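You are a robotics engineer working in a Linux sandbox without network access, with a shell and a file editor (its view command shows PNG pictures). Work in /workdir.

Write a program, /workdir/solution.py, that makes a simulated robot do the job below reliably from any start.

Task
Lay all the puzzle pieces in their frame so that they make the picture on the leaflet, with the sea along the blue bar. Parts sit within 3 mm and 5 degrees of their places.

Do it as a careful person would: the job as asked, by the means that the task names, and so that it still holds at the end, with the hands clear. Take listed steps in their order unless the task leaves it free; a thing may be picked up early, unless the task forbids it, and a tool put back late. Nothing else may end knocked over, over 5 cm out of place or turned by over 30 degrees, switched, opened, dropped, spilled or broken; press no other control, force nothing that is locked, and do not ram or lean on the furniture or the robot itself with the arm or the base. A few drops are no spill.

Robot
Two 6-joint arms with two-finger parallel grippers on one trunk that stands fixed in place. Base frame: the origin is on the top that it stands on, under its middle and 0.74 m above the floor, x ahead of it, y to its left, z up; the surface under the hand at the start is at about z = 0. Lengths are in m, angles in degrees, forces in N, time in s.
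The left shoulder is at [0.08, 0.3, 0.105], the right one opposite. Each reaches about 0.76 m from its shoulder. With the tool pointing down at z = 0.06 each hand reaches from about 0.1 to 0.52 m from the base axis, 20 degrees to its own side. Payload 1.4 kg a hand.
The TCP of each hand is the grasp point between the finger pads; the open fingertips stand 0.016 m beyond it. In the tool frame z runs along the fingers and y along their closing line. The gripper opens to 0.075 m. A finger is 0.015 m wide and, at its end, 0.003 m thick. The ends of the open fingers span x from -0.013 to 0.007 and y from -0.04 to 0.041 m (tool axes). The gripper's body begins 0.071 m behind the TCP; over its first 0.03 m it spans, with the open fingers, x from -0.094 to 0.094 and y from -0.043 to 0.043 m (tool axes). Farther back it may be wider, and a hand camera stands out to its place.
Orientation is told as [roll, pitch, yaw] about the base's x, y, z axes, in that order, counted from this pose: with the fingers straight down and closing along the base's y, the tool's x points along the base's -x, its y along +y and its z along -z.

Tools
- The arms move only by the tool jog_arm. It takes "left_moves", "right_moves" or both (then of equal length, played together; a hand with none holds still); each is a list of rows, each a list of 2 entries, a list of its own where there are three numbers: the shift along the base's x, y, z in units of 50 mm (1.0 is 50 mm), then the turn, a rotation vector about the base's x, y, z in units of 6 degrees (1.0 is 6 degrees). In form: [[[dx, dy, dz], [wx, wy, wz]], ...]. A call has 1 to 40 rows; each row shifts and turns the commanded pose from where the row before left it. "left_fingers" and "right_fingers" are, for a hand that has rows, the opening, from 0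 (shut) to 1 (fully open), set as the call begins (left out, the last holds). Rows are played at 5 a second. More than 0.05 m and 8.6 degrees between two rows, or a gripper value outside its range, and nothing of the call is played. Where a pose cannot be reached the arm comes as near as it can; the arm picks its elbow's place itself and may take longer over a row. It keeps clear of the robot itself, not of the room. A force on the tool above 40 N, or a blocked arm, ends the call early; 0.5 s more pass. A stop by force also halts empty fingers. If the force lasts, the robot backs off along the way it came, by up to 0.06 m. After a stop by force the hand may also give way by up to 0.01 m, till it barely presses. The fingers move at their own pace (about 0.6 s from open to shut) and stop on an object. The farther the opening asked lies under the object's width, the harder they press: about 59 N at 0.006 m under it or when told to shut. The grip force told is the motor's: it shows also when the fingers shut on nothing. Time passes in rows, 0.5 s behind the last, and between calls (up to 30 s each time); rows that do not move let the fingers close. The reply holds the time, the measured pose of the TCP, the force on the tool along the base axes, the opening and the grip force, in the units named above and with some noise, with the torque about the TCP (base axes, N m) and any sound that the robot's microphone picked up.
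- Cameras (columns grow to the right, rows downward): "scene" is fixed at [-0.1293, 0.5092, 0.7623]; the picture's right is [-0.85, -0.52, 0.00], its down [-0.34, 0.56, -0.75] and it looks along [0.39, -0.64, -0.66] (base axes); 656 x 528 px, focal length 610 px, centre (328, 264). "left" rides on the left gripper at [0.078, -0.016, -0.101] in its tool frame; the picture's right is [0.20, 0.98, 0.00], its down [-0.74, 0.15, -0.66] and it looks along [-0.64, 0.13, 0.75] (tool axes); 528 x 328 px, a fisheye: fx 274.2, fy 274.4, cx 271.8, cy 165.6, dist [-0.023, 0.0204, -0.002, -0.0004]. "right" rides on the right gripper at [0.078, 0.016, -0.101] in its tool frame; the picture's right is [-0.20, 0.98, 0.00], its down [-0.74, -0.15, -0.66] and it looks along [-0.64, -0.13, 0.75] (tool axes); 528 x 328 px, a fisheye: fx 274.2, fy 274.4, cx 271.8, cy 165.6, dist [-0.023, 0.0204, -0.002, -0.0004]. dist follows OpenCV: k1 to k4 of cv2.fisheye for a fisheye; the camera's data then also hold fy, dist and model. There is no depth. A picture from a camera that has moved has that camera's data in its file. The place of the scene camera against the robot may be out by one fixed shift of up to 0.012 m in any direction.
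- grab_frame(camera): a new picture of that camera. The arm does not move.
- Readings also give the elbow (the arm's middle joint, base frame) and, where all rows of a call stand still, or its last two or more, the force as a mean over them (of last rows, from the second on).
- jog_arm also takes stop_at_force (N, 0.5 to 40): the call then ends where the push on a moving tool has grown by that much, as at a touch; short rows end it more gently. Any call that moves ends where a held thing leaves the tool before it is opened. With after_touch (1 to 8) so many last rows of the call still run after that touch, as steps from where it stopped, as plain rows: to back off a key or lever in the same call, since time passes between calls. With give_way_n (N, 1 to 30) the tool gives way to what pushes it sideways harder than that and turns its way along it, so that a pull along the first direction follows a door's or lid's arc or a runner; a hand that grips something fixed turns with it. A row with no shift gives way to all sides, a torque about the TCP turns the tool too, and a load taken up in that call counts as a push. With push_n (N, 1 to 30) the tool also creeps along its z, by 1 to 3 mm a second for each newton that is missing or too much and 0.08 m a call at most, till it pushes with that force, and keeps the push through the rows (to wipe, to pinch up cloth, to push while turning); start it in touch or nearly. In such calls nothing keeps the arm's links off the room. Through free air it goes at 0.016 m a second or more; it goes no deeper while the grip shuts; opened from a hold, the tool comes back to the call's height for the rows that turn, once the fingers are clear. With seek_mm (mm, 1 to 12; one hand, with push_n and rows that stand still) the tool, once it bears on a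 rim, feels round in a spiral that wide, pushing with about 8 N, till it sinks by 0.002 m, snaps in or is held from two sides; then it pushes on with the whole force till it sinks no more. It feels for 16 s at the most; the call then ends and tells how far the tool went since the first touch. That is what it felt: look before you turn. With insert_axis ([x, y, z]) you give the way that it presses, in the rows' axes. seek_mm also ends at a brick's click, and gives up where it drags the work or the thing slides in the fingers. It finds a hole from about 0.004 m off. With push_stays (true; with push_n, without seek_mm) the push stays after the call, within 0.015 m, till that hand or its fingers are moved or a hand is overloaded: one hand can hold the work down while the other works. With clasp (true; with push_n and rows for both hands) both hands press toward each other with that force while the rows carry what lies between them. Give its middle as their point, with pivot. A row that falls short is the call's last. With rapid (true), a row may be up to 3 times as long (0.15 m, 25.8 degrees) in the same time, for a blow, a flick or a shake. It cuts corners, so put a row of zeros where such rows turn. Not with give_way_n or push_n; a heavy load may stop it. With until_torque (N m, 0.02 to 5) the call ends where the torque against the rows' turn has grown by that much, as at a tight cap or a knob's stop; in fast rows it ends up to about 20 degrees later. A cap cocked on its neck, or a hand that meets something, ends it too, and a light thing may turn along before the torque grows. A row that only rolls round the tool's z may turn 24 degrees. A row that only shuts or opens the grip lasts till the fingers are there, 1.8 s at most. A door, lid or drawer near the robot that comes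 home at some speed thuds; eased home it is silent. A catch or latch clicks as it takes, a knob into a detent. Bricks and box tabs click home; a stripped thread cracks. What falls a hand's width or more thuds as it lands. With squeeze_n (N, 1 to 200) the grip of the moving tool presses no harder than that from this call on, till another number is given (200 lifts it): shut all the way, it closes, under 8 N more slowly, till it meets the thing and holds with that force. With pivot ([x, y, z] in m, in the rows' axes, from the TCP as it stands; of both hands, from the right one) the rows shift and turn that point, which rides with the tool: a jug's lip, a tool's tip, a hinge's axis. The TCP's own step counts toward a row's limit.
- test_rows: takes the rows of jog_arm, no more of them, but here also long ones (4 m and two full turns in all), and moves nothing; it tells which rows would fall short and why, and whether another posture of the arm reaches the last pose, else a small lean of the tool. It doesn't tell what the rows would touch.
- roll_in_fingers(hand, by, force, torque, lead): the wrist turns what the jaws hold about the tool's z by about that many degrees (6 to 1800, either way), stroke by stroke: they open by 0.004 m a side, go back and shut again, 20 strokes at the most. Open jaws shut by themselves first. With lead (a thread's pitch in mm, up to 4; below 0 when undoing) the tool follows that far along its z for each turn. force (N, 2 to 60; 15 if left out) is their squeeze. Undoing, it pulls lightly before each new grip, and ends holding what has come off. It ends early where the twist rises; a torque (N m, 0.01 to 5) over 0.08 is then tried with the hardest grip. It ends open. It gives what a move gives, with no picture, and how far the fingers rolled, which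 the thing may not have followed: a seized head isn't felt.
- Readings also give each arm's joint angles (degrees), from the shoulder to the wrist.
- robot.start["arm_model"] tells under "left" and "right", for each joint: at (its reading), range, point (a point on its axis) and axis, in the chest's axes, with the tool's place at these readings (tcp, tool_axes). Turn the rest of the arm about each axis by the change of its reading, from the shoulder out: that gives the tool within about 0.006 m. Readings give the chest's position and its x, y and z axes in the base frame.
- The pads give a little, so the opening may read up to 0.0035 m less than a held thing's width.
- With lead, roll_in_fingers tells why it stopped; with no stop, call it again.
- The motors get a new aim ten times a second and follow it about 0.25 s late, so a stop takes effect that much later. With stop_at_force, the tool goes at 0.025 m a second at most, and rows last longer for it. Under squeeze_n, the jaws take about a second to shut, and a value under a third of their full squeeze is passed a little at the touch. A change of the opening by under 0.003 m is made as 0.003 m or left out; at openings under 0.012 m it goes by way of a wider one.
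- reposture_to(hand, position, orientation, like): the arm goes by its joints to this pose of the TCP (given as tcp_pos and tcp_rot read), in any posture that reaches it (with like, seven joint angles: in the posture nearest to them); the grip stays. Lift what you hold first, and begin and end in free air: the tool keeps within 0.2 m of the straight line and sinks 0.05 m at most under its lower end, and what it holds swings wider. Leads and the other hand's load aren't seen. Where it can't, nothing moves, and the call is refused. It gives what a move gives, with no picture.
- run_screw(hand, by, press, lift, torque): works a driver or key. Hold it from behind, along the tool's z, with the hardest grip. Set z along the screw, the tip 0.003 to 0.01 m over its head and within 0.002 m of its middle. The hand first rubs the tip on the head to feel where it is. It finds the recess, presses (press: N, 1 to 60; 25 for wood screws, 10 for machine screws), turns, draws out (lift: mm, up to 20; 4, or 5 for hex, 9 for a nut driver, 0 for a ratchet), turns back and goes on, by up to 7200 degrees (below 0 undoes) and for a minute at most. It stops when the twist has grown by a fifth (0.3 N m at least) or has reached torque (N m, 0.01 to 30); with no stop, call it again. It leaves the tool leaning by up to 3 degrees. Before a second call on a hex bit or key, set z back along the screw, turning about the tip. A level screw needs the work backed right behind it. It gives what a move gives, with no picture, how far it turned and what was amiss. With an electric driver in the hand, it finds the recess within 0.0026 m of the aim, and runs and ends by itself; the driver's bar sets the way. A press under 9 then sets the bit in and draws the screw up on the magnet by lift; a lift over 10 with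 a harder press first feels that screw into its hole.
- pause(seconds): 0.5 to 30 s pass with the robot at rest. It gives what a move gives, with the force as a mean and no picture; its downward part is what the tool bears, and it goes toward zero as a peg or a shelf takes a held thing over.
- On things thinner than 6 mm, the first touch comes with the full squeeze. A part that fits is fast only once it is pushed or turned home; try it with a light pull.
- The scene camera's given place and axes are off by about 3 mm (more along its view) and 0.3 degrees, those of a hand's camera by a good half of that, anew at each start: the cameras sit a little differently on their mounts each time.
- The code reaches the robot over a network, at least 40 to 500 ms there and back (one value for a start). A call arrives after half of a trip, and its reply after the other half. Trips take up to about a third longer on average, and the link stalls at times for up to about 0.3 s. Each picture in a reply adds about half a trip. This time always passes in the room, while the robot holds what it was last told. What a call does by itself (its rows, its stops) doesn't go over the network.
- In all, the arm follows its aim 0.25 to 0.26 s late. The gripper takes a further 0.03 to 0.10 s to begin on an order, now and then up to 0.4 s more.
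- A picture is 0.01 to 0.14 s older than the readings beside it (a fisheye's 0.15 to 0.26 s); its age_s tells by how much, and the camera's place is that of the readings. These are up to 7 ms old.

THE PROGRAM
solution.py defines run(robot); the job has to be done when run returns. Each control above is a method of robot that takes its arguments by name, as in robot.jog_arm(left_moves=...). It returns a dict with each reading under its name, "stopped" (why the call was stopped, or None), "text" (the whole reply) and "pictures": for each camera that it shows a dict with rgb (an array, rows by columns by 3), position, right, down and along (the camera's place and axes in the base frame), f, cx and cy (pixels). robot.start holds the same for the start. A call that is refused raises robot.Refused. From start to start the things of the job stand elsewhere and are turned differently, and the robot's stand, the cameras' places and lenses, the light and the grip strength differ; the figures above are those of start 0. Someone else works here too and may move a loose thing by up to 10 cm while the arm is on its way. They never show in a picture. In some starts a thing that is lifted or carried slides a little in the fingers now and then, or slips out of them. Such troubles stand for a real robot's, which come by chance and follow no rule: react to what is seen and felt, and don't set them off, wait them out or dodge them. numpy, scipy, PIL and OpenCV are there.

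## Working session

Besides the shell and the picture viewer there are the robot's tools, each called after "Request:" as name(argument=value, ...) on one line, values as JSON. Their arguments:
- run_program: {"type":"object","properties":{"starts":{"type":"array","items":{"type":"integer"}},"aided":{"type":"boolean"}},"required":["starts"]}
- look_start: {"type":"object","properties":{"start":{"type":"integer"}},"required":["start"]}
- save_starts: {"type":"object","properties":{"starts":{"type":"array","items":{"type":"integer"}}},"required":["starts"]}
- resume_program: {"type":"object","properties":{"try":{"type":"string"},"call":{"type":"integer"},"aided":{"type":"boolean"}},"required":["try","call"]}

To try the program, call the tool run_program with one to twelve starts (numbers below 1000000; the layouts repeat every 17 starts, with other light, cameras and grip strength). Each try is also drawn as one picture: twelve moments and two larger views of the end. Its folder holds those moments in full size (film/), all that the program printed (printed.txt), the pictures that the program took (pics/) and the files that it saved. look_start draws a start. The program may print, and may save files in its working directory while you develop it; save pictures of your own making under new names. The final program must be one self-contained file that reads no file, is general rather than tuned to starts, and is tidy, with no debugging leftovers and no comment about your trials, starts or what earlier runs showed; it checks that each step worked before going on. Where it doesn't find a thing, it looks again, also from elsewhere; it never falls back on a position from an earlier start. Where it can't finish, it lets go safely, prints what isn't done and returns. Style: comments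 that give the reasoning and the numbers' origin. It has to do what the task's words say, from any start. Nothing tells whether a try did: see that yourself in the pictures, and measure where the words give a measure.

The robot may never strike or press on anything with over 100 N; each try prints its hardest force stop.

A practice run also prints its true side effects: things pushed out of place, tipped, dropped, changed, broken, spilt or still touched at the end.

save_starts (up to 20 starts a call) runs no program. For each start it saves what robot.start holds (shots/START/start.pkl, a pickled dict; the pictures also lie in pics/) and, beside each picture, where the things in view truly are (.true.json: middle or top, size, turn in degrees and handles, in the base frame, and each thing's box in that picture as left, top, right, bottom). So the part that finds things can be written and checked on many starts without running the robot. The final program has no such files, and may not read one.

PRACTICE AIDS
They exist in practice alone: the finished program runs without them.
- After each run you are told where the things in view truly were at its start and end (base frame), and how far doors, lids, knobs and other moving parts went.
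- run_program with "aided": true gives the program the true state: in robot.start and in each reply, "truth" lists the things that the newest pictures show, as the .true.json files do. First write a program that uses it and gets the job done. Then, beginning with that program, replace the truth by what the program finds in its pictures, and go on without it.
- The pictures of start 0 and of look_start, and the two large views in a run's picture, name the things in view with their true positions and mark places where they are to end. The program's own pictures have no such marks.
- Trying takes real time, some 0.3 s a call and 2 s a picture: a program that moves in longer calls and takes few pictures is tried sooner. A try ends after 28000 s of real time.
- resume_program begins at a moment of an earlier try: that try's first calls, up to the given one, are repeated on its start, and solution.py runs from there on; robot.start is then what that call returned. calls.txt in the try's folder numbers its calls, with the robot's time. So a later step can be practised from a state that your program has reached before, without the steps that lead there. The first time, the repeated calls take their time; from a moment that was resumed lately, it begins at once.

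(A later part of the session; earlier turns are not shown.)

Request:
run_program(starts=[0], aided=true)

```text
start 0: the program ran to its end; ended at 85 s after 151 calls; force stops 1, the hardest at 40 N; side effects: none; picture: runs/002_start0/film.png
truly, at the start (base frame, m): puzzle frame middle [0.266, -0.25, 0.007], turned -90.0 degrees; puzzle piece middle [0.208, 0.139, 0.018], turned -1.0 degrees; puzzle piece middle [0.337, -0.542, 0.018], turned -133.0 degrees; puzzle piece middle [0.213, 0.034, 0.018], turned 175.0 degrees; puzzle piece middle [0.355, -0.644, 0.018], turned 99.0 degrees; puzzle piece middle [0.423, -0.232, 0.012], turned -96.0 degrees; puzzle piece middle [0.221, -0.53, 0.018], turned -46.0 degrees; puzzle piece middle [0.436, 0.021, 0.018], turned -45.0 degrees; puzzle piece middle [0.306, -0.058, 0.018], turned -4.0 degrees; puzzle piece middle [0.306, 0.04, 0.018], turned -6.0 degrees; puzzle piece middle [0.086, -0.651, 0.012], turned 93.0 degrees; puzzle piece middle [0.063, -0.462, 0.012], turned -176.0 degrees; puzzle piece middle [0.202, -0.058, 0.018], turned 0.0 degrees; round sun piece middle [0.314, 0.136, 0.018], turned 16.0 degrees; puzzle leaflet middle [0.586, -0.25, 0.133], turned -90.0 degrees; first puzzle tray middle [0.306, 0.04, 0.006], turned -90.0 degrees
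truly, at the end (base frame, m): puzzle frame middle [0.267, -0.25, 0.007], turned -90.0 degrees; puzzle piece middle [0.208, 0.139, 0.018], turned -1.0 degrees; puzzle piece middle [0.213, 0.034, 0.018], turned 175.0 degrees; puzzle piece middle [0.423, -0.232, 0.012], turned -96.0 degrees; puzzle piece middle [0.221, -0.53, 0.018], turned -46.0 degrees; puzzle piece middle [0.436, 0.021, 0.018], turned -45.0 degrees; puzzle piece middle [0.306, -0.058, 0.018], turned -4.0 degrees; puzzle piece middle [0.306, 0.04, 0.018], turned -6.0 degrees; puzzle piece middle [0.086, -0.651, 0.012], turned 93.0 degrees; puzzle piece middle [0.063, -0.462, 0.012], turned -176.0 degrees; puzzle piece middle [0.202, -0.058, 0.018], turned 0.0 degrees; round sun piece middle [0.314, 0.136, 0.018], turned 16.0 degrees; first puzzle tray middle [0.306, 0.04, 0.006], turned -90.0 degrees
 cmd [ 300. -250.   55.] (0, 0, 0) err [-7.2 27.9 10. ] [0.5, 0.2, 145.2] F [-0.6, 0.7, -1.4] w 0.0749 None
right t 64.6 cmd [ 300. -250.   56.] (0, 0, 0) err [-8.  27.4  9.1] [0.7, 0.1, 145.3] F [-0.4, 0.7, -2.0] w 0.0749 None
right t 65.5 cmd [ 300. -250.   55.] (0, 0, 0) err [-8.3 28.  10. ] [0.7, 0.1, 145.4] F [-0.1, -0.8, -1.9] w 0.0749 None
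right t 66.3 cmd [ 300. -250.   54.] (0, 0, 0) err [-8.1 27.9 11. ] [0.6, 0.1, 145.4] F [0.0, 1.3, -1.4] w 0.0749 None
right t 67.2 cmd [ 300. -250.   53.] (0, 0, 0) err [-7.9 27.8 12. ] [0.6, 0.1, 145.3] F [0.2, -0.9, -0.9] w 0.0749 None
right t 68.1 cmd [ 300. -250.   52.] (0, 0, 0) err [-7.9 27.8 13. ] [0.6, 0.1, 145.3] F [0.0, -0.1, -0.5] w 0.0749 None
right t 69.0 cmd [ 300. -250.   51.] (0, 0, 0) err [-7.8 27.8 13.9] [0.6, 0.1, 145.3] F [0.2, 0.5, -0.2] w 0.0749 None
right t 69.9 cmd [ 300. -250.   50.] (0, 0, 0) err [-7.7 27.7 14.9] [0.6, 0.1, 145.3] F [1.4, 1.2, 0.0] w 0.0749 None
right t 70.8 cmd [ 300. -250.   49.] (0, 0, 0) err [-7.7 27.7 15.9] [0.6, 0.1, 145.3] F [1.3, 1.4, 1.4] w 0.0749 None
right t 71.8 cmd [ 300. -250.   48.] (0, 0, 0) err [-7.7 27.7 16.9] [0.6, 0.1, 145.3] F [1.1, 2.0, 1.6] w 0.0749 None
right t 72.7 cmd [ 300. -250.   47.] (0, 0, 0) err [-7.7 27.7 17.8] [0.6, 0.1, 145.3] F [1.6, 0.8, 1.4] w 0.0749 None
right t 73.6 cmd [ 300. -250.   46.] (0, 0, 0) err [-8.  27.6 18.5] [0.6, 0.1, 145.3] F [1.6, 1.9, 1.0] w 0.0749 None
right t 74.5 cmd [ 300. -250.   47.] (0, 0, 0) err [-8.1 27.5 17.5] [0.7, 0.1, 145.3] F [1.0, 0.9, 1.7] w 0.0749 None
right t 75.4 cmd [ 300. -250.   48.] (0, 0, 0) err [-8.1 27.5 16.5] [0.7, 0.1, 145.3] F [0.9, 0.2, 0.4] w 0.0749 None
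right t 76.2 cmd [ 300. -250.   49.] (0, 0, 0) err [-8.1 27.5 15.5] [0.7, 0.1, 145.3] F [1.3, 0.9, 0.5] w 0.0749 None
right t 77.1 cmd [ 300. -250.   50.] (0, 0, 0) err [-8.1 27.5 14.5] [0.7, 0.1, 145.3] F [0.3, 1.0, 0.0] w 0.0749 None
right t 79.0 cmd [ 270. -150.  120.] (0, 0, 0) err [-7.5 28.9 13.1] [-0.8, 0.4, 146.8] F [-1.6, -4.0, -3.3] w 0.0749 None
right t 80.7 cmd [220. -58.  70.] (0, 0, 50) err [ 5.2 -1.8 35.8] [-0.1, 0.6, 179.9] F [0.7, -1.0, 1.6] w 0.0749 None
right t 81.6 cmd [320. -58.  70.] (0, 0, 40) err [-90.3  -3.7  28.9] [1.1, 0.0, 179.5] F [-3.3, -2.1, -0.5] w 0.0749 None
right t 83.7 cmd [230.  40.  70.] (0, 0, 60) err [-84.5  -4.1  28.7] [0.4, 0.6, -160.5] F [-0.8, -4.4, -2.5] w 0.0749 None
right t 84.8 cmd [320.  50.  70.] (0, 0, 50) err [-145.3   -6.3   28.7] [0.1, 1.0, -164.9] F [-0.3, -5.9, -1.8] w 0.0749 None
```

```bash
cd /workdir; ls runs/002_start0 runs/002_start0/pics | head -30; cut -c1-260 runs/002_start0/printed.txt | head -90; head -30 runs/002_start0/calls.txt | cut -c1-200
```

```text
runs/002_start0:
calls.txt
film
film.png
log.pkl
pics
printed.txt
solution.py

runs/002_start0/pics:
000_left.json
000_left.png
000_right.json
000_right.png
000_scene.json
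000_scene.png
002_right.json
002_right.png
008_right.json
008_right.png
010_right.json
010_right.png
012_right.json
012_right.png
015_right.json
015_right.png
017_right.json
017_right.png
020_right.json
020_right.png
right t 1.2 cmd [ 330. -270.  200.] (0, 0, 0) err [ 36.2  -9.3 -34.9] [1.1, -0.7, 0.4] F [5.4, -1.3, 3.0] w 0.0749 None
clock: 1.2
left_tcp_pos: [0.398, 0.2921, 0.116]
left_tcp_rot: [-1.1, 0.1, 0.5]
left_ft_force: [0.0, -0.8, -1.0]
left_ft_torque: [0.03, -0.01, 0.01]
left_gripper_width: 0.0749
left_grip_force: 0.0
left_joint angles: [0.7, 24.7, 0.0, 76.4, 78.9, 88.9, 1.2]
left_elbow: [0.1901, 0.298, 0.3452]
right_tcp_pos: [0.3662, -0.2793, 0.1651]
right_tcp_rot: [1.1, -0.7, 0.4]
right_ft_force: [5.4, -1.3, 3.0]
right_ft_torque: [0.02, -0.07, 0.05]
right_gripper_width: 0.0749
right_grip_force: 0.0
right_joint angles: [2.9, 17.7, 0.0, 74.8, 86.7, 89.0, 2.6]
right_elbow: [0.16, -0.2951, 0.3568]
right hand out of reach, approached as far as the arm can: row 3 (row 3: joint 4 at its end (1 is at the shoulder); short by 0.018 m and 0.0 degrees)
right joints allow a turn about the tool's z of: [120.0, -120.0]
chest position: [0.0002, 0.0001, 0.1049]
chest axes: [[1.0, 0.0, 0.0], [0.0, 1.0, 0.0], [0.0, 0.0, 1.0]]
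['stopped', 'text', 'clock', 'left_tcp_pos', 'left_tcp_rot', 'left_ft_force', 'left_ft_torque', 'left_gripper_width', 'left_grip_force', 'left_joint angles', 'left_elbow', 'right_tcp_pos', 'right_tcp_rot', 'right_ft_force', 'right_ft_torque', 'right_gripper_wi
taken
['stopped', 'text', 'taken', 'truth', 'pictures']
[{'name': 'puzzle frame', 'centre': [0.266, -0.25, 0.007], 'size': [0.254, 0.201, 0.014], 'yaw': -90.0, 'tilt': 0, 'foot_top_z': [0.0, 0.014]}, {'name': 'puzzle piece', 'centre': [0.208, 0.139, 0.018], 'size': [0.055, 0.068, 0.024], 'yaw': -1.0, 'tilt': 0, 'fo
right t 2.2 cmd [ 330. -270.  200.] (0, 0, 0) err [ 35.4  -9.3 -35.6] [1.0, -0.5, 0.3] F [5.7, -0.1, 2.6] w 0.0749 None
right t 3.0 cmd [ 330. -270.  200.] (0, 0, 0) err [ 35.4  -9.3 -35.6] [1.0, -0.5, 0.3] F [5.6, -0.6, 3.2] w 0.0749 None
right t 3.7 cmd [ 330. -270.  200.] (0, 0, 0) err [ 35.4  -9.3 -35.6] [1.0, -0.5, 0.3] F [5.6, -1.1, 2.5] w 0.0749 None
right t 5.3 cmd [ 330. -250.  120.] (0, 0, 0) err [ 27.4 -10.  -33.3] [1.0, 1.0, 0.4] F [4.3, -0.2, 1.9] w 0.0749 None
right t 6.7 cmd [ 270. -250.  150.] (0, 25, 0) err [ 45.8 -13.  -44.1] [-0.3, 16.1, 0.2] F [-6.4, -1.7, -2.2] w 0.0749 None
right t 8.5 cmd [ 300. -250.   60.] (0, 0, 0) err [ 23.  -11.5 -34.7] [0.8, -0.4, 0.0] F [-4.8, -1.0, 0.8] w 0.0749 stopped in row 6 (right hand): the force on the tool passed its limit at 40 N (the readings are from after the stop); the commanded pose is now 
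right t 11.2 cmd [ 270. -200.  100.] (0, 0, 60) err [ 19.6 -13.  -44.8] [2.2, 1.8, 59.0] F [0.6, -1.5, -3.5] w 0.0749 None
right t 15.3 cmd [ 270. -300.  100.] (0, 0, -60) err [ 26.6 -13.2 -36.3] [0.1, 0.7, -58.7] F [4.7, -0.5, 1.0] w 0.0749 None
right t 20.4 cmd [ 270. -170.  100.] (0, 0, 100) err [ 26.3  -8.9 -35.9] [0.4, -0.3, 98.8] F [2.5, 1.9, 1.0] w 0.0749 None
right t 22.4 cmd [ 270. -330.  100.] (0, 0, -100) err [ 27.8 110.6 -34.6] [0.0, 0.3, 144.2] F [4.0, 3.6, 0.5] w 0.0749 None
right t 23.3 cmd [ 300. -250.   50.] (0, 0, 0) err [-2.  31.2 15.8] [-0.1, 0.5, 144.9] F [3.7, 2.8, 0.6] w 0.0749 None
right t 24.2 cmd [ 301. -250.   50.] (0, 0, 0) err [-3.  30.8 15.6] [-0.1, 0.5, 144.9] F [3.2, 2.4, 1.6] w 0.0749 None
right t 25.1 cmd [ 302. -250.   50.] (0, 0, 0) err [-3.9 30.8 15.6] [-0.1, 0.5, 144.9] F [3.8, 3.3, 1.5] w 0.0749 None
right t 26.0 cmd [ 303. -250.   50.] (0, 0, 0) err [-4.9 30.8 15.6] [-0.1, 0.5, 144.9] F [2.5, 2.0, 1.5] w 0.0749 None
right t 27.0 cmd [ 304. -250.   50.] (0, 0, 0) err [-5.9 30.8 15.6] [-0.1, 0.5, 144.9] F [1.4, 2.1, 0.9] w 0.0749 None
right t 27.9 cmd [ 305. -250.   50.] (0, 0, 0) err [-6.7 30.8 15.6] [-0.1, 0.5, 145.1] F [1.9, 0.9, 0.9] w 0.0749 None
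right t 28.8 cmd [ 306. -250.   50.] (0, 0, 0) err [-7.7 30.8 15.6] [-0.1, 0.5, 145.1] F [0.4, 0.6, 0.8] w 0.0749 None
right t 29.6 cmd [ 305. -250.   50.] (0, 0, 0) err [-6.7 30.8 15.6] [-0.1, 0.5, 145.1] F [0.1, 1.6, 0.2] w 0.0749 None
right t 30.6 cmd [ 304. -250.   50.] (0, 0, 0) err [-5.7 31.  15.6] [-0.1, 0.5, 145.1] F [0.9, 1.1, 0.4] w 0.0749 None
right t 31.4 cmd [ 303. -250.   50.] (0, 0, 0) err [-4.8 31.  15.6] [-0.1, 0.5, 145.2] F [1.2, 2.0, 0.9] w 0.0749 None
right t 32.3 cmd [ 302. -250.   50.] (0, 0, 0) err [-3.8 30.9 15.6] [-0.1, 0.5, 145.2] F [3.2, 2.3, 1.0] w 0.0749 None
right t 33.2 cmd [ 301. -250.   50.] (0, 0, 0) err [-2.9 30.9 15.5] [-0.1, 0.5, 145.1] F [3.1, 2.6, 1.0] w 0.0749 None
right t 34.1 cmd [ 300. -250.   50.] (0, 0, 0) err [-2.3 31.2 15.3] [-0.1, 0.4, 145.2] F [4.5, 2.6, 0.8] w 0.0749 None
right t 35.0 cmd [ 299. -250.   50.] (0, 0, 0) err [-1.4 31.4 15.9] [-0.2, 0.5, 145.3] F [4.3, 1.6, 1.0] w 0.0749 None
right t 35.9 cmd [ 298. -250.   50.] (0, 0, 0) err [-1.7 31.  15.4] [-0.1, 0.5, 145.3] F [3.4, 2.4, 0.8] w 0.0749 None
right t 36.8 cmd [ 297. -250.   50.] (0, 0, 0) err [-1.2 30.8 15.2] [-0.1, 0.4, 145.3] F [4.3, 2.2, 0.7] w 0.0749 None
right t 37.7 cmd [ 296. -250.   50.] (0, 0, 0) err [-1.5 30.4 15. ] [-0.1, 0.5, 145.4] F [4.3, 2.7, 0.7] w 0.0749 None
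right t 38.6 cmd [ 297. -250.   50.] (0, 0, 0) err [-2.6 30.4 15. ] [-0.1, 0.5, 145.4] F [3.5, 1.9, 0.5] w 0.0749 None
right t 39.5 cmd [ 298. -250.   50.] (0, 0, 0) err [-3.5 30.5 15. ] [-0.1, 0.5, 145.4] F [2.9, 1.1, 0.8] w 0.0749 None
right t 40.4 cmd [ 299. -250.   50.] (0, 0, 0) err [-4.4 30.1 15. ] [-0.1, 0.5, 145.3] F [2.2, 2.0, 0.3] w 0.0749 None
right t 41.2 cmd [ 300. -250.   50.] (0, 0, 0) err [-4.9 29.4 15.2] [-0.1, 0.5, 145.2] F [1.0, 1.7, 0.0] w 0.0749 None
right t 42.1 cmd [ 300. -249.   50.] (0, 0, 0) err [-5.1 28.9 15.2] [-0.1, 0.5, 145.3] F [0.6, 0.3, -0.7] w 0.0749 None
right t 43.0 cmd [ 300. -248.   50.] (0, 0, 0) err [-5.  28.2 15.2] [-0.1, 0.5, 145.4] F [0.8, -0.6, -0.7] w 0.0749 None
right t 43.9 cmd [ 300. -247.   50.] (0, 0, 0) err [-5.  27.4 15.2] [-0.1, 0.5, 145.4] F [0.8, -1.1, 0.0] w 0.0749 None
right t 44.8 cmd [ 300. -246.   50.] (0, 0, 0) err [-5.7 27.8 15.2] [-0.1, 0.5, 145.7] F [0.5, -1.4, 0.0] w 0.0749 None
right t 45.7 cmd [ 300. -245.   50.] (0, 0, 0) err [-5.9 27.  15.2] [-0.1, 0.5, 145.7] F [-0.6, -1.3, 0.0] w 0.0749 None
right t 46.6 cmd [ 300. -244.   50.] (0, 0, 0) err [-6.2 27.3 15.2] [-0.1, 0.5, 145.9] F [-0.4, -2.1, -0.2] w 0.0749 None
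right t 47.5 cmd [ 300. -245.   50.] (0, 0, 0) err [-6.2 28.3 15.2] [-0.1, 0.5, 145.9] F [-0.7, -1.1, -0.1] w 0.0749 None
right t 48.4 cmd [ 300. -246.   50.] (0, 0, 0) err [-6.1 29.  15.2] [-0.1, 0.5, 145.8] F [-1.4, -1.2, 0.1] w 0.0749 None
right t 49.3 cmd [ 300. -247.   50.] (0, 0, 0) err [-6.1 29.2 15.3] [-0.1, 0.5, 145.6] F [0.6, -0.7, -0.1] w 0.0749 None
right t 50.2 cmd [ 300. -248.   50.] (0, 0, 0) err [-6.  30.  15.3] [-0.1, 0.5, 145.6] F [0.2, 0.1, -0.9] w 0.0749 None
right t 51.1 cmd [ 300. -249.   50.] (0, 0, 0) err [-5.6 30.4 15.4] [-0.1, 0.5, 145.5] F [0.5, 1.1, -0.9] w 0.0749 None
right t 52.0 cmd [ 300. -250.   50.] (0, 0, 0) err [-5.6 30.7 15.1] [-0.1, 0.5, 145.3] F [0.4, 1.4, -1.2] w 0.0749 None
right t 52.9 cmd [ 300. -251.   50.] (0, 0, 0) err [-5.6 31.7 15.1] [-0.1, 0.5, 145.3] F [0.6, 1.2, -1.2] w 0.0749 None
right t 53.7 cmd [ 300. -252.   50.] (0, 0, 0) err [-5.2 31.8 15.4] [-0.1, 0.5, 145.2] F [1.0, 2.2, 0.1] w 0.0749 None
right t 54.6 cmd [ 300. -253.   50.] (0, 0, 0) err [-4.9 32.  15.3] [-0.1, 0.5, 145.2] F [1.0, 1.8, 0.0] w 0.0749 None
right t 55.5 cmd [ 300. -254.   50.] (0, 0, 0) err [-5.  33.  15.3] [-0.1, 0.5, 145.2] F [2.0, 2.8, 0.3] w 0.0749 None
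right t 56.4 cmd [ 300. -253.   50.] (0, 0, 0) err [-4.9 32.  15.3] [-0.1, 0.5, 145.2] F [1.3, 2.3, 0.7] w 0.0749 None
right t 57.4 cmd [ 300. -252.   50.] (0, 0, 0) err [-5.  31.1 15.3] [-0.1, 0.5, 145.2] F [2.0, 1.9, -0.4] w 0.0749 None
right t 58.3 cmd [ 300. -251.   50.] (0, 0, 0) err [-5.  30.2 15.3] [-0.1, 0.5, 145.2] F [0.5, 1.1, 0.5] w 0.0749 None
right t 59.2 cmd [ 300. -250.   50.] (0, 0, 0) err [-5.  29.2 15.3] [-0.1, 0.5, 145.2] F [0.1, 1.3, -0.7] w 0.0749 None
right t 60.1 cmd [ 300. -250.   51.] (0, 0, 0) err [-5.  29.2 14.3] [-0.1, 0.5, 145.2] F [1.3, 1.3, 0.0] w 0.0749 None
right t 61.0 cmd [ 300. -250.   52.] (0, 0, 0) err [-5.1 29.2 13.3] [-0.1, 0.5, 145.2] F [0.8, 0.8, -1.2] w 0.0749 None
right t 61.9 cmd [ 300. -250.   53.] (0, 0, 0) err [-5.5 28.8 12.2] [0.1, 0.4, 145.2] F [0.8, 1.0, -1.3] w 0.0749 None
right t 62.8 cmd [ 300. -250.   54.] (0, 0, 0) err [-6.5 28.4 11.1] [0.3, 0.3, 145.2] F [0.3, 1.2, -0.8] w 0.0749 None
right t 63.7 cmd [ 300. -250.   55.] (0, 0, 0) err [-7.2 27.9 10. ] [0.5, 0.2, 145.2] F [-0.6, 0.7, -1.4] w 0.0749 None
right t 64.6 cmd [ 300. -250.   56.] (0, 0, 0) err [-8.  27.4  9.1] [0.7, 0.1, 145.3] F [-0.4, 0.7, -2.0] w 0.0749 None
right t 65.5 cmd [ 300. -250.   55.] (0, 0, 0) err [-8.3 28.  10. ] [0.7, 0.1, 145.4] F [-0.1, -0.8, -1.9] w 0.0749 None
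right t 66.3 cmd [ 300. -250.   54.] (0, 0, 0) err [-8.1 27.9 11. ] [0.6, 0.1, 145.4] F [0.0, 1.3, -1.4] w 0.0749 None
right t 67.2 cmd [ 300. -250.   53.] (0, 0, 0) err [-7.9 27.8 12. ] [0.6, 0.1, 145.3] F [0.2, -0.9, -0.9] w 0.0749 None
right t 68.1 cmd [ 300. -250.   52.] (0, 0, 0) err [-7.9 27.8 13. ] [0.6, 0.1, 145.3] F [0.0, -0.1, -0.5] w 0.0749 None
right t 69.0 cmd [ 300. -250.   51.] (0, 0, 0) err [-7.8 27.8 13.9] [0.6, 0.1, 145.3] F [0.2, 0.5, -0.2] w 0.0749 None
right t 69.9 cmd [ 300. -250.   50.] (0, 0, 0) err [-7.7 27.7 14.9] [0.6, 0.1, 145.3] F [1.4, 1.2, 0.0] w 0.0749 None
right t 70.8 cmd [ 300. -250.   49.] (0, 0, 0) err [-7.7 27.7 15.9] [0.6, 0.1, 145.3] F [1.3, 1.4, 1.4] w 0.0749 None
1 1.2 s jog_arm
2 1.2 s grab_frame
3 2.2 s jog_arm
4 3.0 s jog_arm
5 3.7 s jog_arm
6 5.3 s jog_arm
7 5.4 s grab_frame
8 6.7 s jog_arm
9 6.8 s grab_frame
10 8.5 s jog_arm
11 8.6 s grab_frame
12 11.2 s jog_arm
13 11.2 s grab_frame
14 15.3 s jog_arm
15 15.3 s grab_frame
16 20.4 s jog_arm
17 20.4 s grab_frame
18 22.4 s jog_arm
19 22.5 s grab_frame
20 23.3 s jog_arm
21 23.4 s grab_frame
22 24.2 s jog_arm
23 24.3 s grab_frame
24 25.1 s jog_arm
25 25.2 s grab_frame
26 26.0 s jog_arm
27 26.2 s grab_frame
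28 27.0 s jog_arm
29 27.0 s grab_frame
30 27.9 s jog_arm
```

View /workdir/runs/002_start0/film.png

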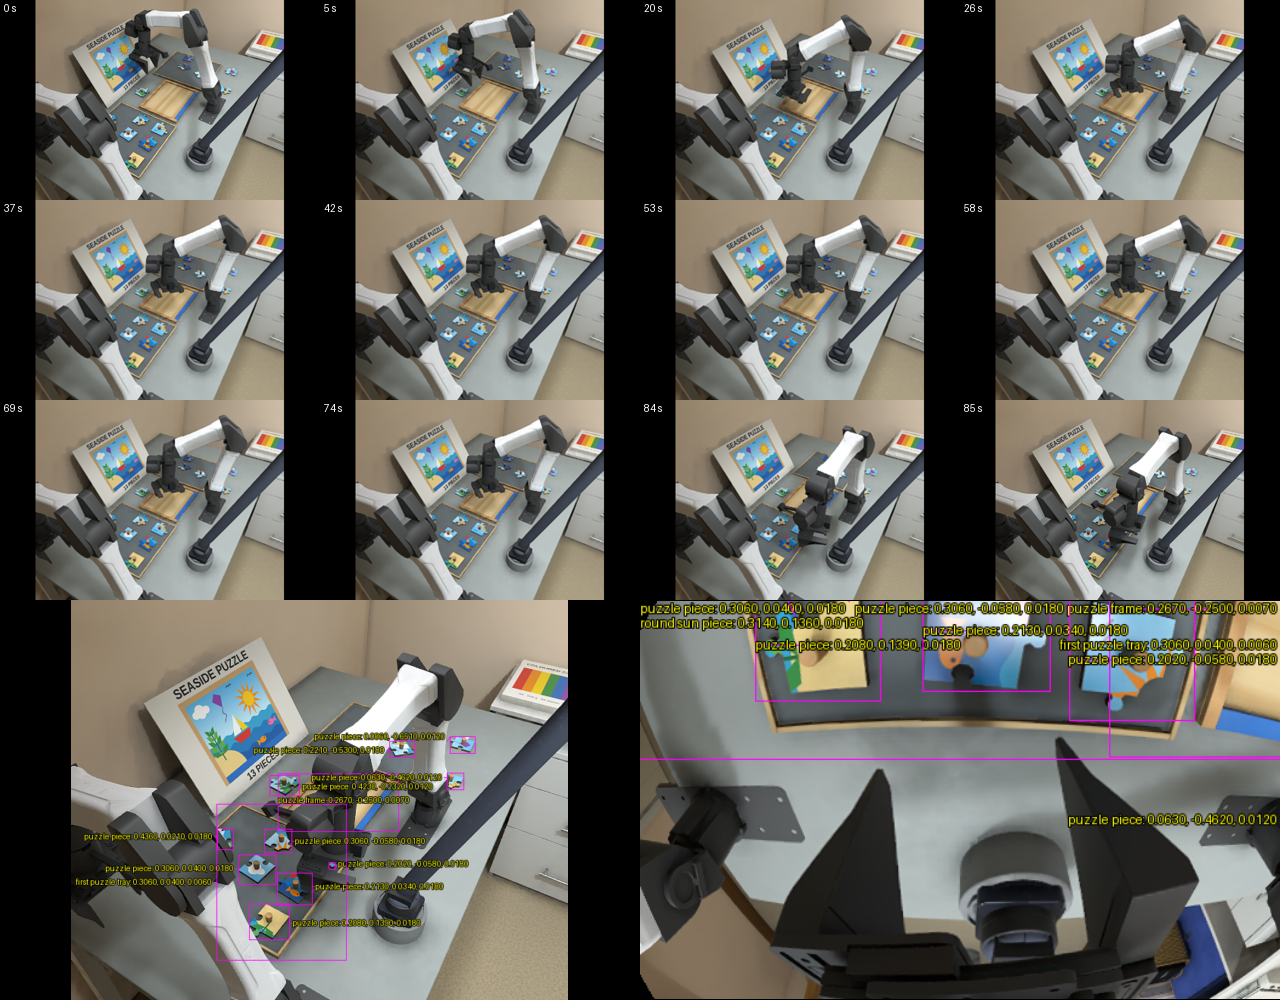

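```bash
cd /workdir; cat > dev/ld.py <<'EOF'
import pickle
def load(d):
    out=[]
    with open(d+'/log.pkl','rb') as f:
        while True:
            try: out.append(pickle.load(f))
            except Exception: break
    return out
EOF
python3 -c "
import sys; sys.path.insert(0,'dev')
from ld import *
import cv2,numpy as np
L=load('runs/002_start0')
ims=[]
for n,k,o in L:
    if o is None: continue
    ex=[l for l in o['text'].split('\n') if not l.startswith(('left_','right_','chest','clock','taken','right joints allow'))]
    if ex or o['stopped']: print(o.get('clock'),ex,o['stopped'],[k for k in o if not k.startswith(('left_','right_'))])
    if n=='grab_frame' and 'right' in o['pictures']: ims.append(o['pictures']['right']['rgb'][:,:,::-1])
    if n=='jog_arm' and o['pictures']: print('pics',o['pictures'].keys())
print(len(ims))
a=ims[:8]+ims[-4:]
cv2.imwrite('dev/a.png',np.vstack([np.hstack(a[i:i+3]) for i in range(0,12,3)]))
"; ls runs/002_start0/pics | wc -l; du -sh runs/002_start0; df -h .
```

```text
1.2 ['right hand out of reach, approached as far as the arm can: row 3 (row 3: joint 4 at its end (1 is at the shoulder); short by 0.018 m and 0.0 degrees)'] None ['stopped', 'text', 'clock', 'right hand out of reach, approached as far as the arm can', "right joints allow a turn about the tool's z of", 'chest position', 'chest axes', 'truth', 'pictures']
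6.7 ['right hand out of reach, approached as far as the arm can: row 3 (row 3: joint 4 at its end (1 is at the shoulder); short by 0.003 m and 1.0 degrees)'] None ['stopped', 'text', 'clock', 'right hand out of reach, approached as far as the arm can', "right joints allow a turn about the tool's z of", 'chest position', 'chest axes', 'truth', 'pictures']
8.5 ['stops so far: 1, the hardest at 40 N', 'stopped in row 6 (right hand): the force on the tool passed its limit at 40 N (the readings are from after the stop); the commanded pose is now the measured one'] stopped in row 6 (right hand): the force on the tool passed its limit at 40 N (the readings are from after the stop); the commanded pose is now the measured one ['stopped', 'text', 'clock', "right joints allow a turn about the tool's z of", 'chest position', 'chest axes', 'stops so far', 'stopped in row 6 (right hand)', 'truth', 'pictures']
11.2 ['stops so far: 1, the hardest at 40 N'] None ['stopped', 'text', 'clock', "right joints allow a turn about the tool's z of", 'chest position', 'chest axes', 'stops so far', 'truth', 'pictures']
15.3 ['stops so far: 1, the hardest at 40 N'] None ['stopped', 'text', 'clock', "right joints allow a turn about the tool's z of", 'chest position', 'chest axes', 'stops so far', 'truth', 'pictures']
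20.4 ['stops so far: 1, the hardest at 40 N'] None ['stopped', 'text', 'clock', "right joints allow a turn about the tool's z of", 'chest position', 'chest axes', 'stops so far', 'truth', 'pictures']
22.4 ['right hand out of reach, approached as far as the arm can: row 7 (row 7: joint 6 at its end (1 is at the shoulder); short by 0.009 m and 7.0 degrees)', 'stops so far: 1, the hardest at 40 N'] None ['stopped', 'text', 'clock', 'right hand out of reach, approached as far as the arm can', "right joints allow a turn about the tool's z of", 'chest position', 'chest axes', 'stops so far', 'truth', 'pictures']
23.3 ['right hand out of reach, approached as far as the arm can: row 1 (row 1: joint 6 at its end (1 is at the shoulder); short by 0.007 m and 7.0 degrees)', 'stops so far: 1, the hardest at 40 N'] None ['stopped', 'text', 'clock', 'right hand out of reach, approached as far as the arm can', "right joints allow a turn about the tool's z of", 'chest position', 'chest axes', 'stops so far', 'truth', 'pictures']
24.2 ['stops so far: 1, the hardest at 40 N'] None ['stopped', 'text', 'clock', "right joints allow a turn about the tool's z of", 'chest position', 'chest axes', 'stops so far', 'truth', 'pictures']
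25.1 ['stops so far: 1, the hardest at 40 N'] None ['stopped', 'text', 'clock', "right joints allow a turn about the tool's z of", 'chest position', 'chest axes', 'stops so far', 'truth', 'pictures']
26.0 ['stops so far: 1, the hardest at 40 N'] None ['stopped', 'text', 'clock', "right joints allow a turn about the tool's z of", 'chest position', 'chest axes', 'stops so far', 'truth', 'pictures']
27.0 ['stops so far: 1, the hardest at 40 N'] None ['stopped', 'text', 'clock', "right joints allow a turn about the tool's z of", 'chest position', 'chest axes', 'stops so far', 'truth', 'pictures']
27.9 ['stops so far: 1, the hardest at 40 N'] None ['stopped', 'text', 'clock', "right joints allow a turn about the tool's z of", 'chest position', 'chest axes', 'stops so far', 'truth', 'pictures']
28.8 ['stops so far: 1, the hardest at 40 N'] None ['stopped', 'text', 'clock', "right joints allow a turn about the tool's z of", 'chest position', 'chest axes', 'stops so far', 'truth', 'pictures']
29.6 ['stops so far: 1, the hardest at 40 N'] None ['stopped', 'text', 'clock', "right joints allow a turn about the tool's z of", 'chest position', 'chest axes', 'stops so far', 'truth', 'pictures']
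30.6 ['stops so far: 1, the hardest at 40 N'] None ['stopped', 'text', 'clock', "right joints allow a turn about the tool's z of", 'chest position', 'chest axes', 'stops so far', 'truth', 'pictures']
31.4 ['stops so far: 1, the hardest at 40 N'] None ['stopped', 'text', 'clock', "right joints allow a turn about the tool's z of", 'chest position', 'chest axes', 'stops so far', 'truth', 'pictures']
32.3 ['stops so far: 1, the hardest at 40 N'] None ['stopped', 'text', 'clock', "right joints allow a turn about the tool's z of", 'chest position', 'chest axes', 'stops so far', 'truth', 'pictures']
33.2 ['stops so far: 1, the hardest at 40 N'] None ['stopped', 'text', 'clock', "right joints allow a turn about the tool's z of", 'chest position', 'chest axes', 'stops so far', 'truth', 'pictures']
34.1 ['stops so far: 1, the hardest at 40 N'] None ['stopped', 'text', 'clock', "right joints allow a turn about the tool's z of", 'chest position', 'chest axes', 'stops so far', 'truth', 'pictures']
35.0 ['stops so far: 1, the hardest at 40 N'] None ['stopped', 'text', 'clock', "right joints allow a turn about the tool's z of", 'chest position', 'chest axes', 'stops so far', 'truth', 'pictures']
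35.9 ['stops so far: 1, the hardest at 40 N'] None ['stopped', 'text', 'clock', "right joints allow a turn about the tool's z of", 'chest position', 'chest axes', 'stops so far', 'truth', 'pictures']
36.8 ['stops so far: 1, the hardest at 40 N'] None ['stopped', 'text', 'clock', "right joints allow a turn about the tool's z of", 'chest position', 'chest axes', 'stops so far', 'truth', 'pictures']
37.7 ['stops so far: 1, the hardest at 40 N'] None ['stopped', 'text', 'clock', "right joints allow a turn about the tool's z of", 'chest position', 'chest axes', 'stops so far', 'truth', 'pictures']
38.6 ['stops so far: 1, the hardest at 40 N'] None ['stopped', 'text', 'clock', "right joints allow a turn about the tool's z of", 'chest position', 'chest axes', 'stops so far', 'truth', 'pictures']
39.5 ['stops so far: 1, the hardest at 40 N'] None ['stopped', 'text', 'clock', "right joints allow a turn about the tool's z of", 'chest position', 'chest axes', 'stops so far', 'truth', 'pictures']
40.4 ['stops so far: 1, the hardest at 40 N'] None ['stopped', 'text', 'clock', "right joints allow a turn about the tool's z of", 'chest position', 'chest axes', 'stops so far', 'truth', 'pictures']
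41.2 ['stops so far: 1, the hardest at 40 N'] None ['stopped', 'text', 'clock', "right joints allow a turn about the tool's z of", 'chest position', 'chest axes', 'stops so far', 'truth', 'pictures']
42.1 ['stops so far: 1, the hardest at 40 N'] None ['stopped', 'text', 'clock', "right joints allow a turn about the tool's z of", 'chest position', 'chest axes', 'stops so far', 'truth', 'pictures']
43.0 ['stops so far: 1, the hardest at 40 N'] None ['stopped', 'text', 'clock', "right joints allow a turn about the tool's z of", 'chest position', 'chest axes', 'stops so far', 'truth', 'pictures']
43.9 ['stops so far: 1, the hardest at 40 N'] None ['stopped', 'text', 'clock', "right joints allow a turn about the tool's z of", 'chest position', 'chest axes', 'stops so far', 'truth', 'pictures']
44.8 ['stops so far: 1, the hardest at 40 N'] None ['stopped', 'text', 'clock', "right joints allow a turn about the tool's z of", 'chest position', 'chest axes', 'stops so far', 'truth', 'pictures']
45.7 ['stops so far: 1, the hardest at 40 N'] None ['stopped', 'text', 'clock', "right joints allow a turn about the tool's z of", 'chest position', 'chest axes', 'stops so far', 'truth', 'pictures']
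46.6 ['stops so far: 1, the hardest at 40 N'] None ['stopped', 'text', 'clock', "right joints allow a turn about the tool's z of", 'chest position', 'chest axes', 'stops so far', 'truth', 'pictures']
47.5 ['stops so far: 1, the hardest at 40 N'] None ['stopped', 'text', 'clock', "right joints allow a turn about the tool's z of", 'chest position', 'chest axes', 'stops so far', 'truth', 'pictures']
48.4 ['stops so far: 1, the hardest at 40 N'] None ['stopped', 'text', 'clock', "right joints allow a turn about the tool's z of", 'chest position', 'chest axes', 'stops so far', 'truth', 'pictures']
49.3 ['stops so far: 1, the hardest at 40 N'] None ['stopped', 'text', 'clock', "right joints allow a turn about the tool's z of", 'chest position', 'chest axes', 'stops so far', 'truth', 'pictures']
50.2 ['stops so far: 1, the hardest at 40 N'] None ['stopped', 'text', 'clock', "right joints allow a turn about the tool's z of", 'chest position', 'chest axes', 'stops so far', 'truth', 'pictures']
51.1 ['stops so far: 1, the hardest at 40 N'] None ['stopped', 'text', 'clock', "right joints allow a turn about the tool's z of", 'chest position', 'chest axes', 'stops so far', 'truth', 'pictures']
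52.0 ['stops so far: 1, the hardest at 40 N'] None ['stopped', 'text', 'clock', "right joints allow a turn about the tool's z of", 'chest position', 'chest axes', 'stops so far', 'truth', 'pictures']
52.9 ['stops so far: 1, the hardest at 40 N'] None ['stopped', 'text', 'clock', "right joints allow a turn about the tool's z of", 'chest position', 'chest axes', 'stops so far', 'truth', 'pictures']
53.7 ['stops so far: 1, the hardest at 40 N'] None ['stopped', 'text', 'clock', "right joints allow a turn about the tool's z of", 'chest position', 'chest axes', 'stops so far', 'truth', 'pictures']
54.6 ['stops so far: 1, the hardest at 40 N'] None ['stopped', 'text', 'clock', "right joints allow a turn about the tool's z of", 'chest position', 'chest axes', 'stops so far', 'truth', 'pictures']
55.5 ['stops so far: 1, the hardest at 40 N'] None ['stopped', 'text', 'clock', "right joints allow a turn about the tool's z of", 'chest position', 'chest axes', 'stops so far', 'truth', 'pictures']
56.4 ['stops so far: 1, the hardest at 40 N'] None ['stopped', 'text', 'clock', "right joints allow a turn about the tool's z of", 'chest position', 'chest axes', 'stops so far', 'truth', 'pictures']
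57.4 ['stops so far: 1, the hardest at 40 N'] None ['stopped', 'text', 'clock', "right joints allow a turn about the tool's z of", 'chest position', 'chest axes', 'stops so far', 'truth', 'pictures']
58.3 ['stops so far: 1, the hardest at 40 N'] None ['stopped', 'text', 'clock', "right joints allow a turn about the tool's z of", 'chest position', 'chest axes', 'stops so far', 'truth', 'pictures']
59.2 ['stops so far: 1, the hardest at 40 N'] None ['stopped', 'text', 'clock', "right joints allow a turn about the tool's z of", 'chest position', 'chest axes', 'stops so far', 'truth', 'pictures']
60.1 ['stops so far: 1, the hardest at 40 N'] None ['stopped', 'text', 'clock', "right joints allow a turn about the tool's z of", 'chest position', 'chest axes', 'stops so far', 'truth', 'pictures']
61.0 ['stops so far: 1, the hardest at 40 N'] None ['stopped', 'text', 'clock', "right joints allow a turn about the tool's z of", 'chest position', 'chest axes', 'stops so far', 'truth', 'pictures']
61.9 ['stops so far: 1, the hardest at 40 N'] None ['stopped', 'text', 'clock', "right joints allow a turn about the tool's z of", 'chest position', 'chest axes', 'stops so far', 'truth', 'pictures']
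62.8 ['stops so far: 1, the hardest at 40 N'] None ['stopped', 'text', 'clock', "right joints allow a turn about the tool's z of", 'chest position', 'chest axes', 'stops so far', 'truth', 'pictures']
63.7 ['stops so far: 1, the hardest at 40 N'] None ['stopped', 'text', 'clock', "right joints allow a turn about the tool's z of", 'chest position', 'chest axes', 'stops so far', 'truth', 'pictures']
64.6 ['stops so far: 1, the hardest at 40 N'] None ['stopped', 'text', 'clock', "right joints allow a turn about the tool's z of", 'chest position', 'chest axes', 'stops so far', 'truth', 'pictures']
65.5 ['stops so far: 1, the hardest at 40 N'] None ['stopped', 'text', 'clock', "right joints allow a turn about the tool's z of", 'chest position', 'chest axes', 'stops so far', 'truth', 'pictures']
66.3 ['stops so far: 1, the hardest at 40 N'] None ['stopped', 'text', 'clock', "right joints allow a turn about the tool's z of", 'chest position', 'chest axes', 'stops so far', 'truth', 'pictures']
67.2 ['stops so far: 1, the hardest at 40 N'] None ['stopped', 'text', 'clock', "right joints allow a turn about the tool's z of", 'chest position', 'chest axes', 'stops so far', 'truth', 'pictures']
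68.1 ['stops so far: 1, the hardest at 40 N'] None ['stopped', 'text', 'clock', "right joints allow a turn about the tool's z of", 'chest position', 'chest axes', 'stops so far', 'truth', 'pictures']
69.0 ['stops so far: 1, the hardest at 40 N'] None ['stopped', 'text', 'clock', "right joints allow a turn about the tool's z of", 'chest position', 'chest axes', 'stops so far', 'truth', 'pictures']
69.9 ['stops so far: 1, the hardest at 40 N'] None ['stopped', 'text', 'clock', "right joints allow a turn about the tool's z of", 'chest position', 'chest axes', 'stops so far', 'truth', 'pictures']
70.8 ['stops so far: 1, the hardest at 40 N'] None ['stopped', 'text', 'clock', "right joints allow a turn about the tool's z of", 'chest position', 'chest axes', 'stops so far', 'truth', 'pictures']
71.8 ['stops so far: 1, the hardest at 40 N'] None ['stopped', 'text', 'clock', "right joints allow a turn about the tool's z of", 'chest position', 'chest axes', 'stops so far', 'truth', 'pictures']
72.7 ['stops so far: 1, the hardest at 40 N'] None ['stopped', 'text', 'clock', "right joints allow a turn about the tool's z of", 'chest position', 'chest axes', 'stops so far', 'truth', 'pictures']
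73.6 ['stops so far: 1, the hardest at 40 N'] None ['stopped', 'text', 'clock', "right joints allow a turn about the tool's z of", 'chest position', 'chest axes', 'stops so far', 'truth', 'pictures']
74.5 ['stops so far: 1, the hardest at 40 N'] None ['stopped', 'text', 'clock', "right joints allow a turn about the tool's z of", 'chest position', 'chest axes', 'stops so far', 'truth', 'pictures']
75.4 ['stops so far: 1, the hardest at 40 N'] None ['stopped', 'text', 'clock', "right joints allow a turn about the tool's z of", 'chest position', 'chest axes', 'stops so far', 'truth', 'pictures']
76.2 ['stops so far: 1, the hardest at 40 N'] None ['stopped', 'text', 'clock', "right joints allow a turn about the tool's z of", 'chest position', 'chest axes', 'stops so far', 'truth', 'pictures']
77.1 ['stops so far: 1, the hardest at 40 N'] None ['stopped', 'text', 'clock', "right joints allow a turn about the tool's z of", 'chest position', 'chest axes', 'stops so far', 'truth', 'pictures']
79.0 ['stops so far: 1, the hardest at 40 N'] None ['stopped', 'text', 'clock', "right joints allow a turn about the tool's z of", 'chest position', 'chest axes', 'stops so far', 'truth', 'pictures']
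80.7 ['right hand out of reach, approached as far as the arm can: row 6 (row 6: joint 6 at its end (1 is at the shoulder); short by 0.014 m and 7.0 degrees)', 'stops so far: 1, the hardest at 40 N'] None ['stopped', 'text', 'clock', 'right hand out of reach, approached as far as the arm can', "right joints allow a turn about the tool's z of", 'chest position', 'chest axes', 'stops so far', 'truth', 'pictures']
81.6 ['right hand out of reach, approached as far as the arm can: row 1 (row 1: joint 6 at its end (1 is at the shoulder); short by 0.015 m and 1.0 degrees)', 'stops so far: 1, the hardest at 40 N'] None ['stopped', 'text', 'clock', 'right hand out of reach, approached as far as the arm can', "right joints allow a turn about the tool's z of", 'chest position', 'chest axes', 'stops so far', 'truth', 'pictures']
83.7 ['stops so far: 1, the hardest at 40 N'] None ['stopped', 'text', 'clock', "right joints allow a turn about the tool's z of", 'chest position', 'chest axes', 'stops so far', 'truth', 'pictures']
84.8 ['right hand out of reach, approached as far as the arm can: row 2 (row 2: joint 6 at its end (1 is at the shoulder); short by 0.013 m and 1.0 degrees)', 'stops so far: 1, the hardest at 40 N'] None ['stopped', 'text', 'clock', 'right hand out of reach, approached as far as the arm can', "right joints allow a turn about the tool's z of", 'chest position', 'chest axes', 'stops so far', 'truth', 'pictures']
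73
154
66M	runs/002_start0
Filesystem      Size  Used Avail Use% Mounted on
/dev/vda        252G  1.5G   80G   2% /
```

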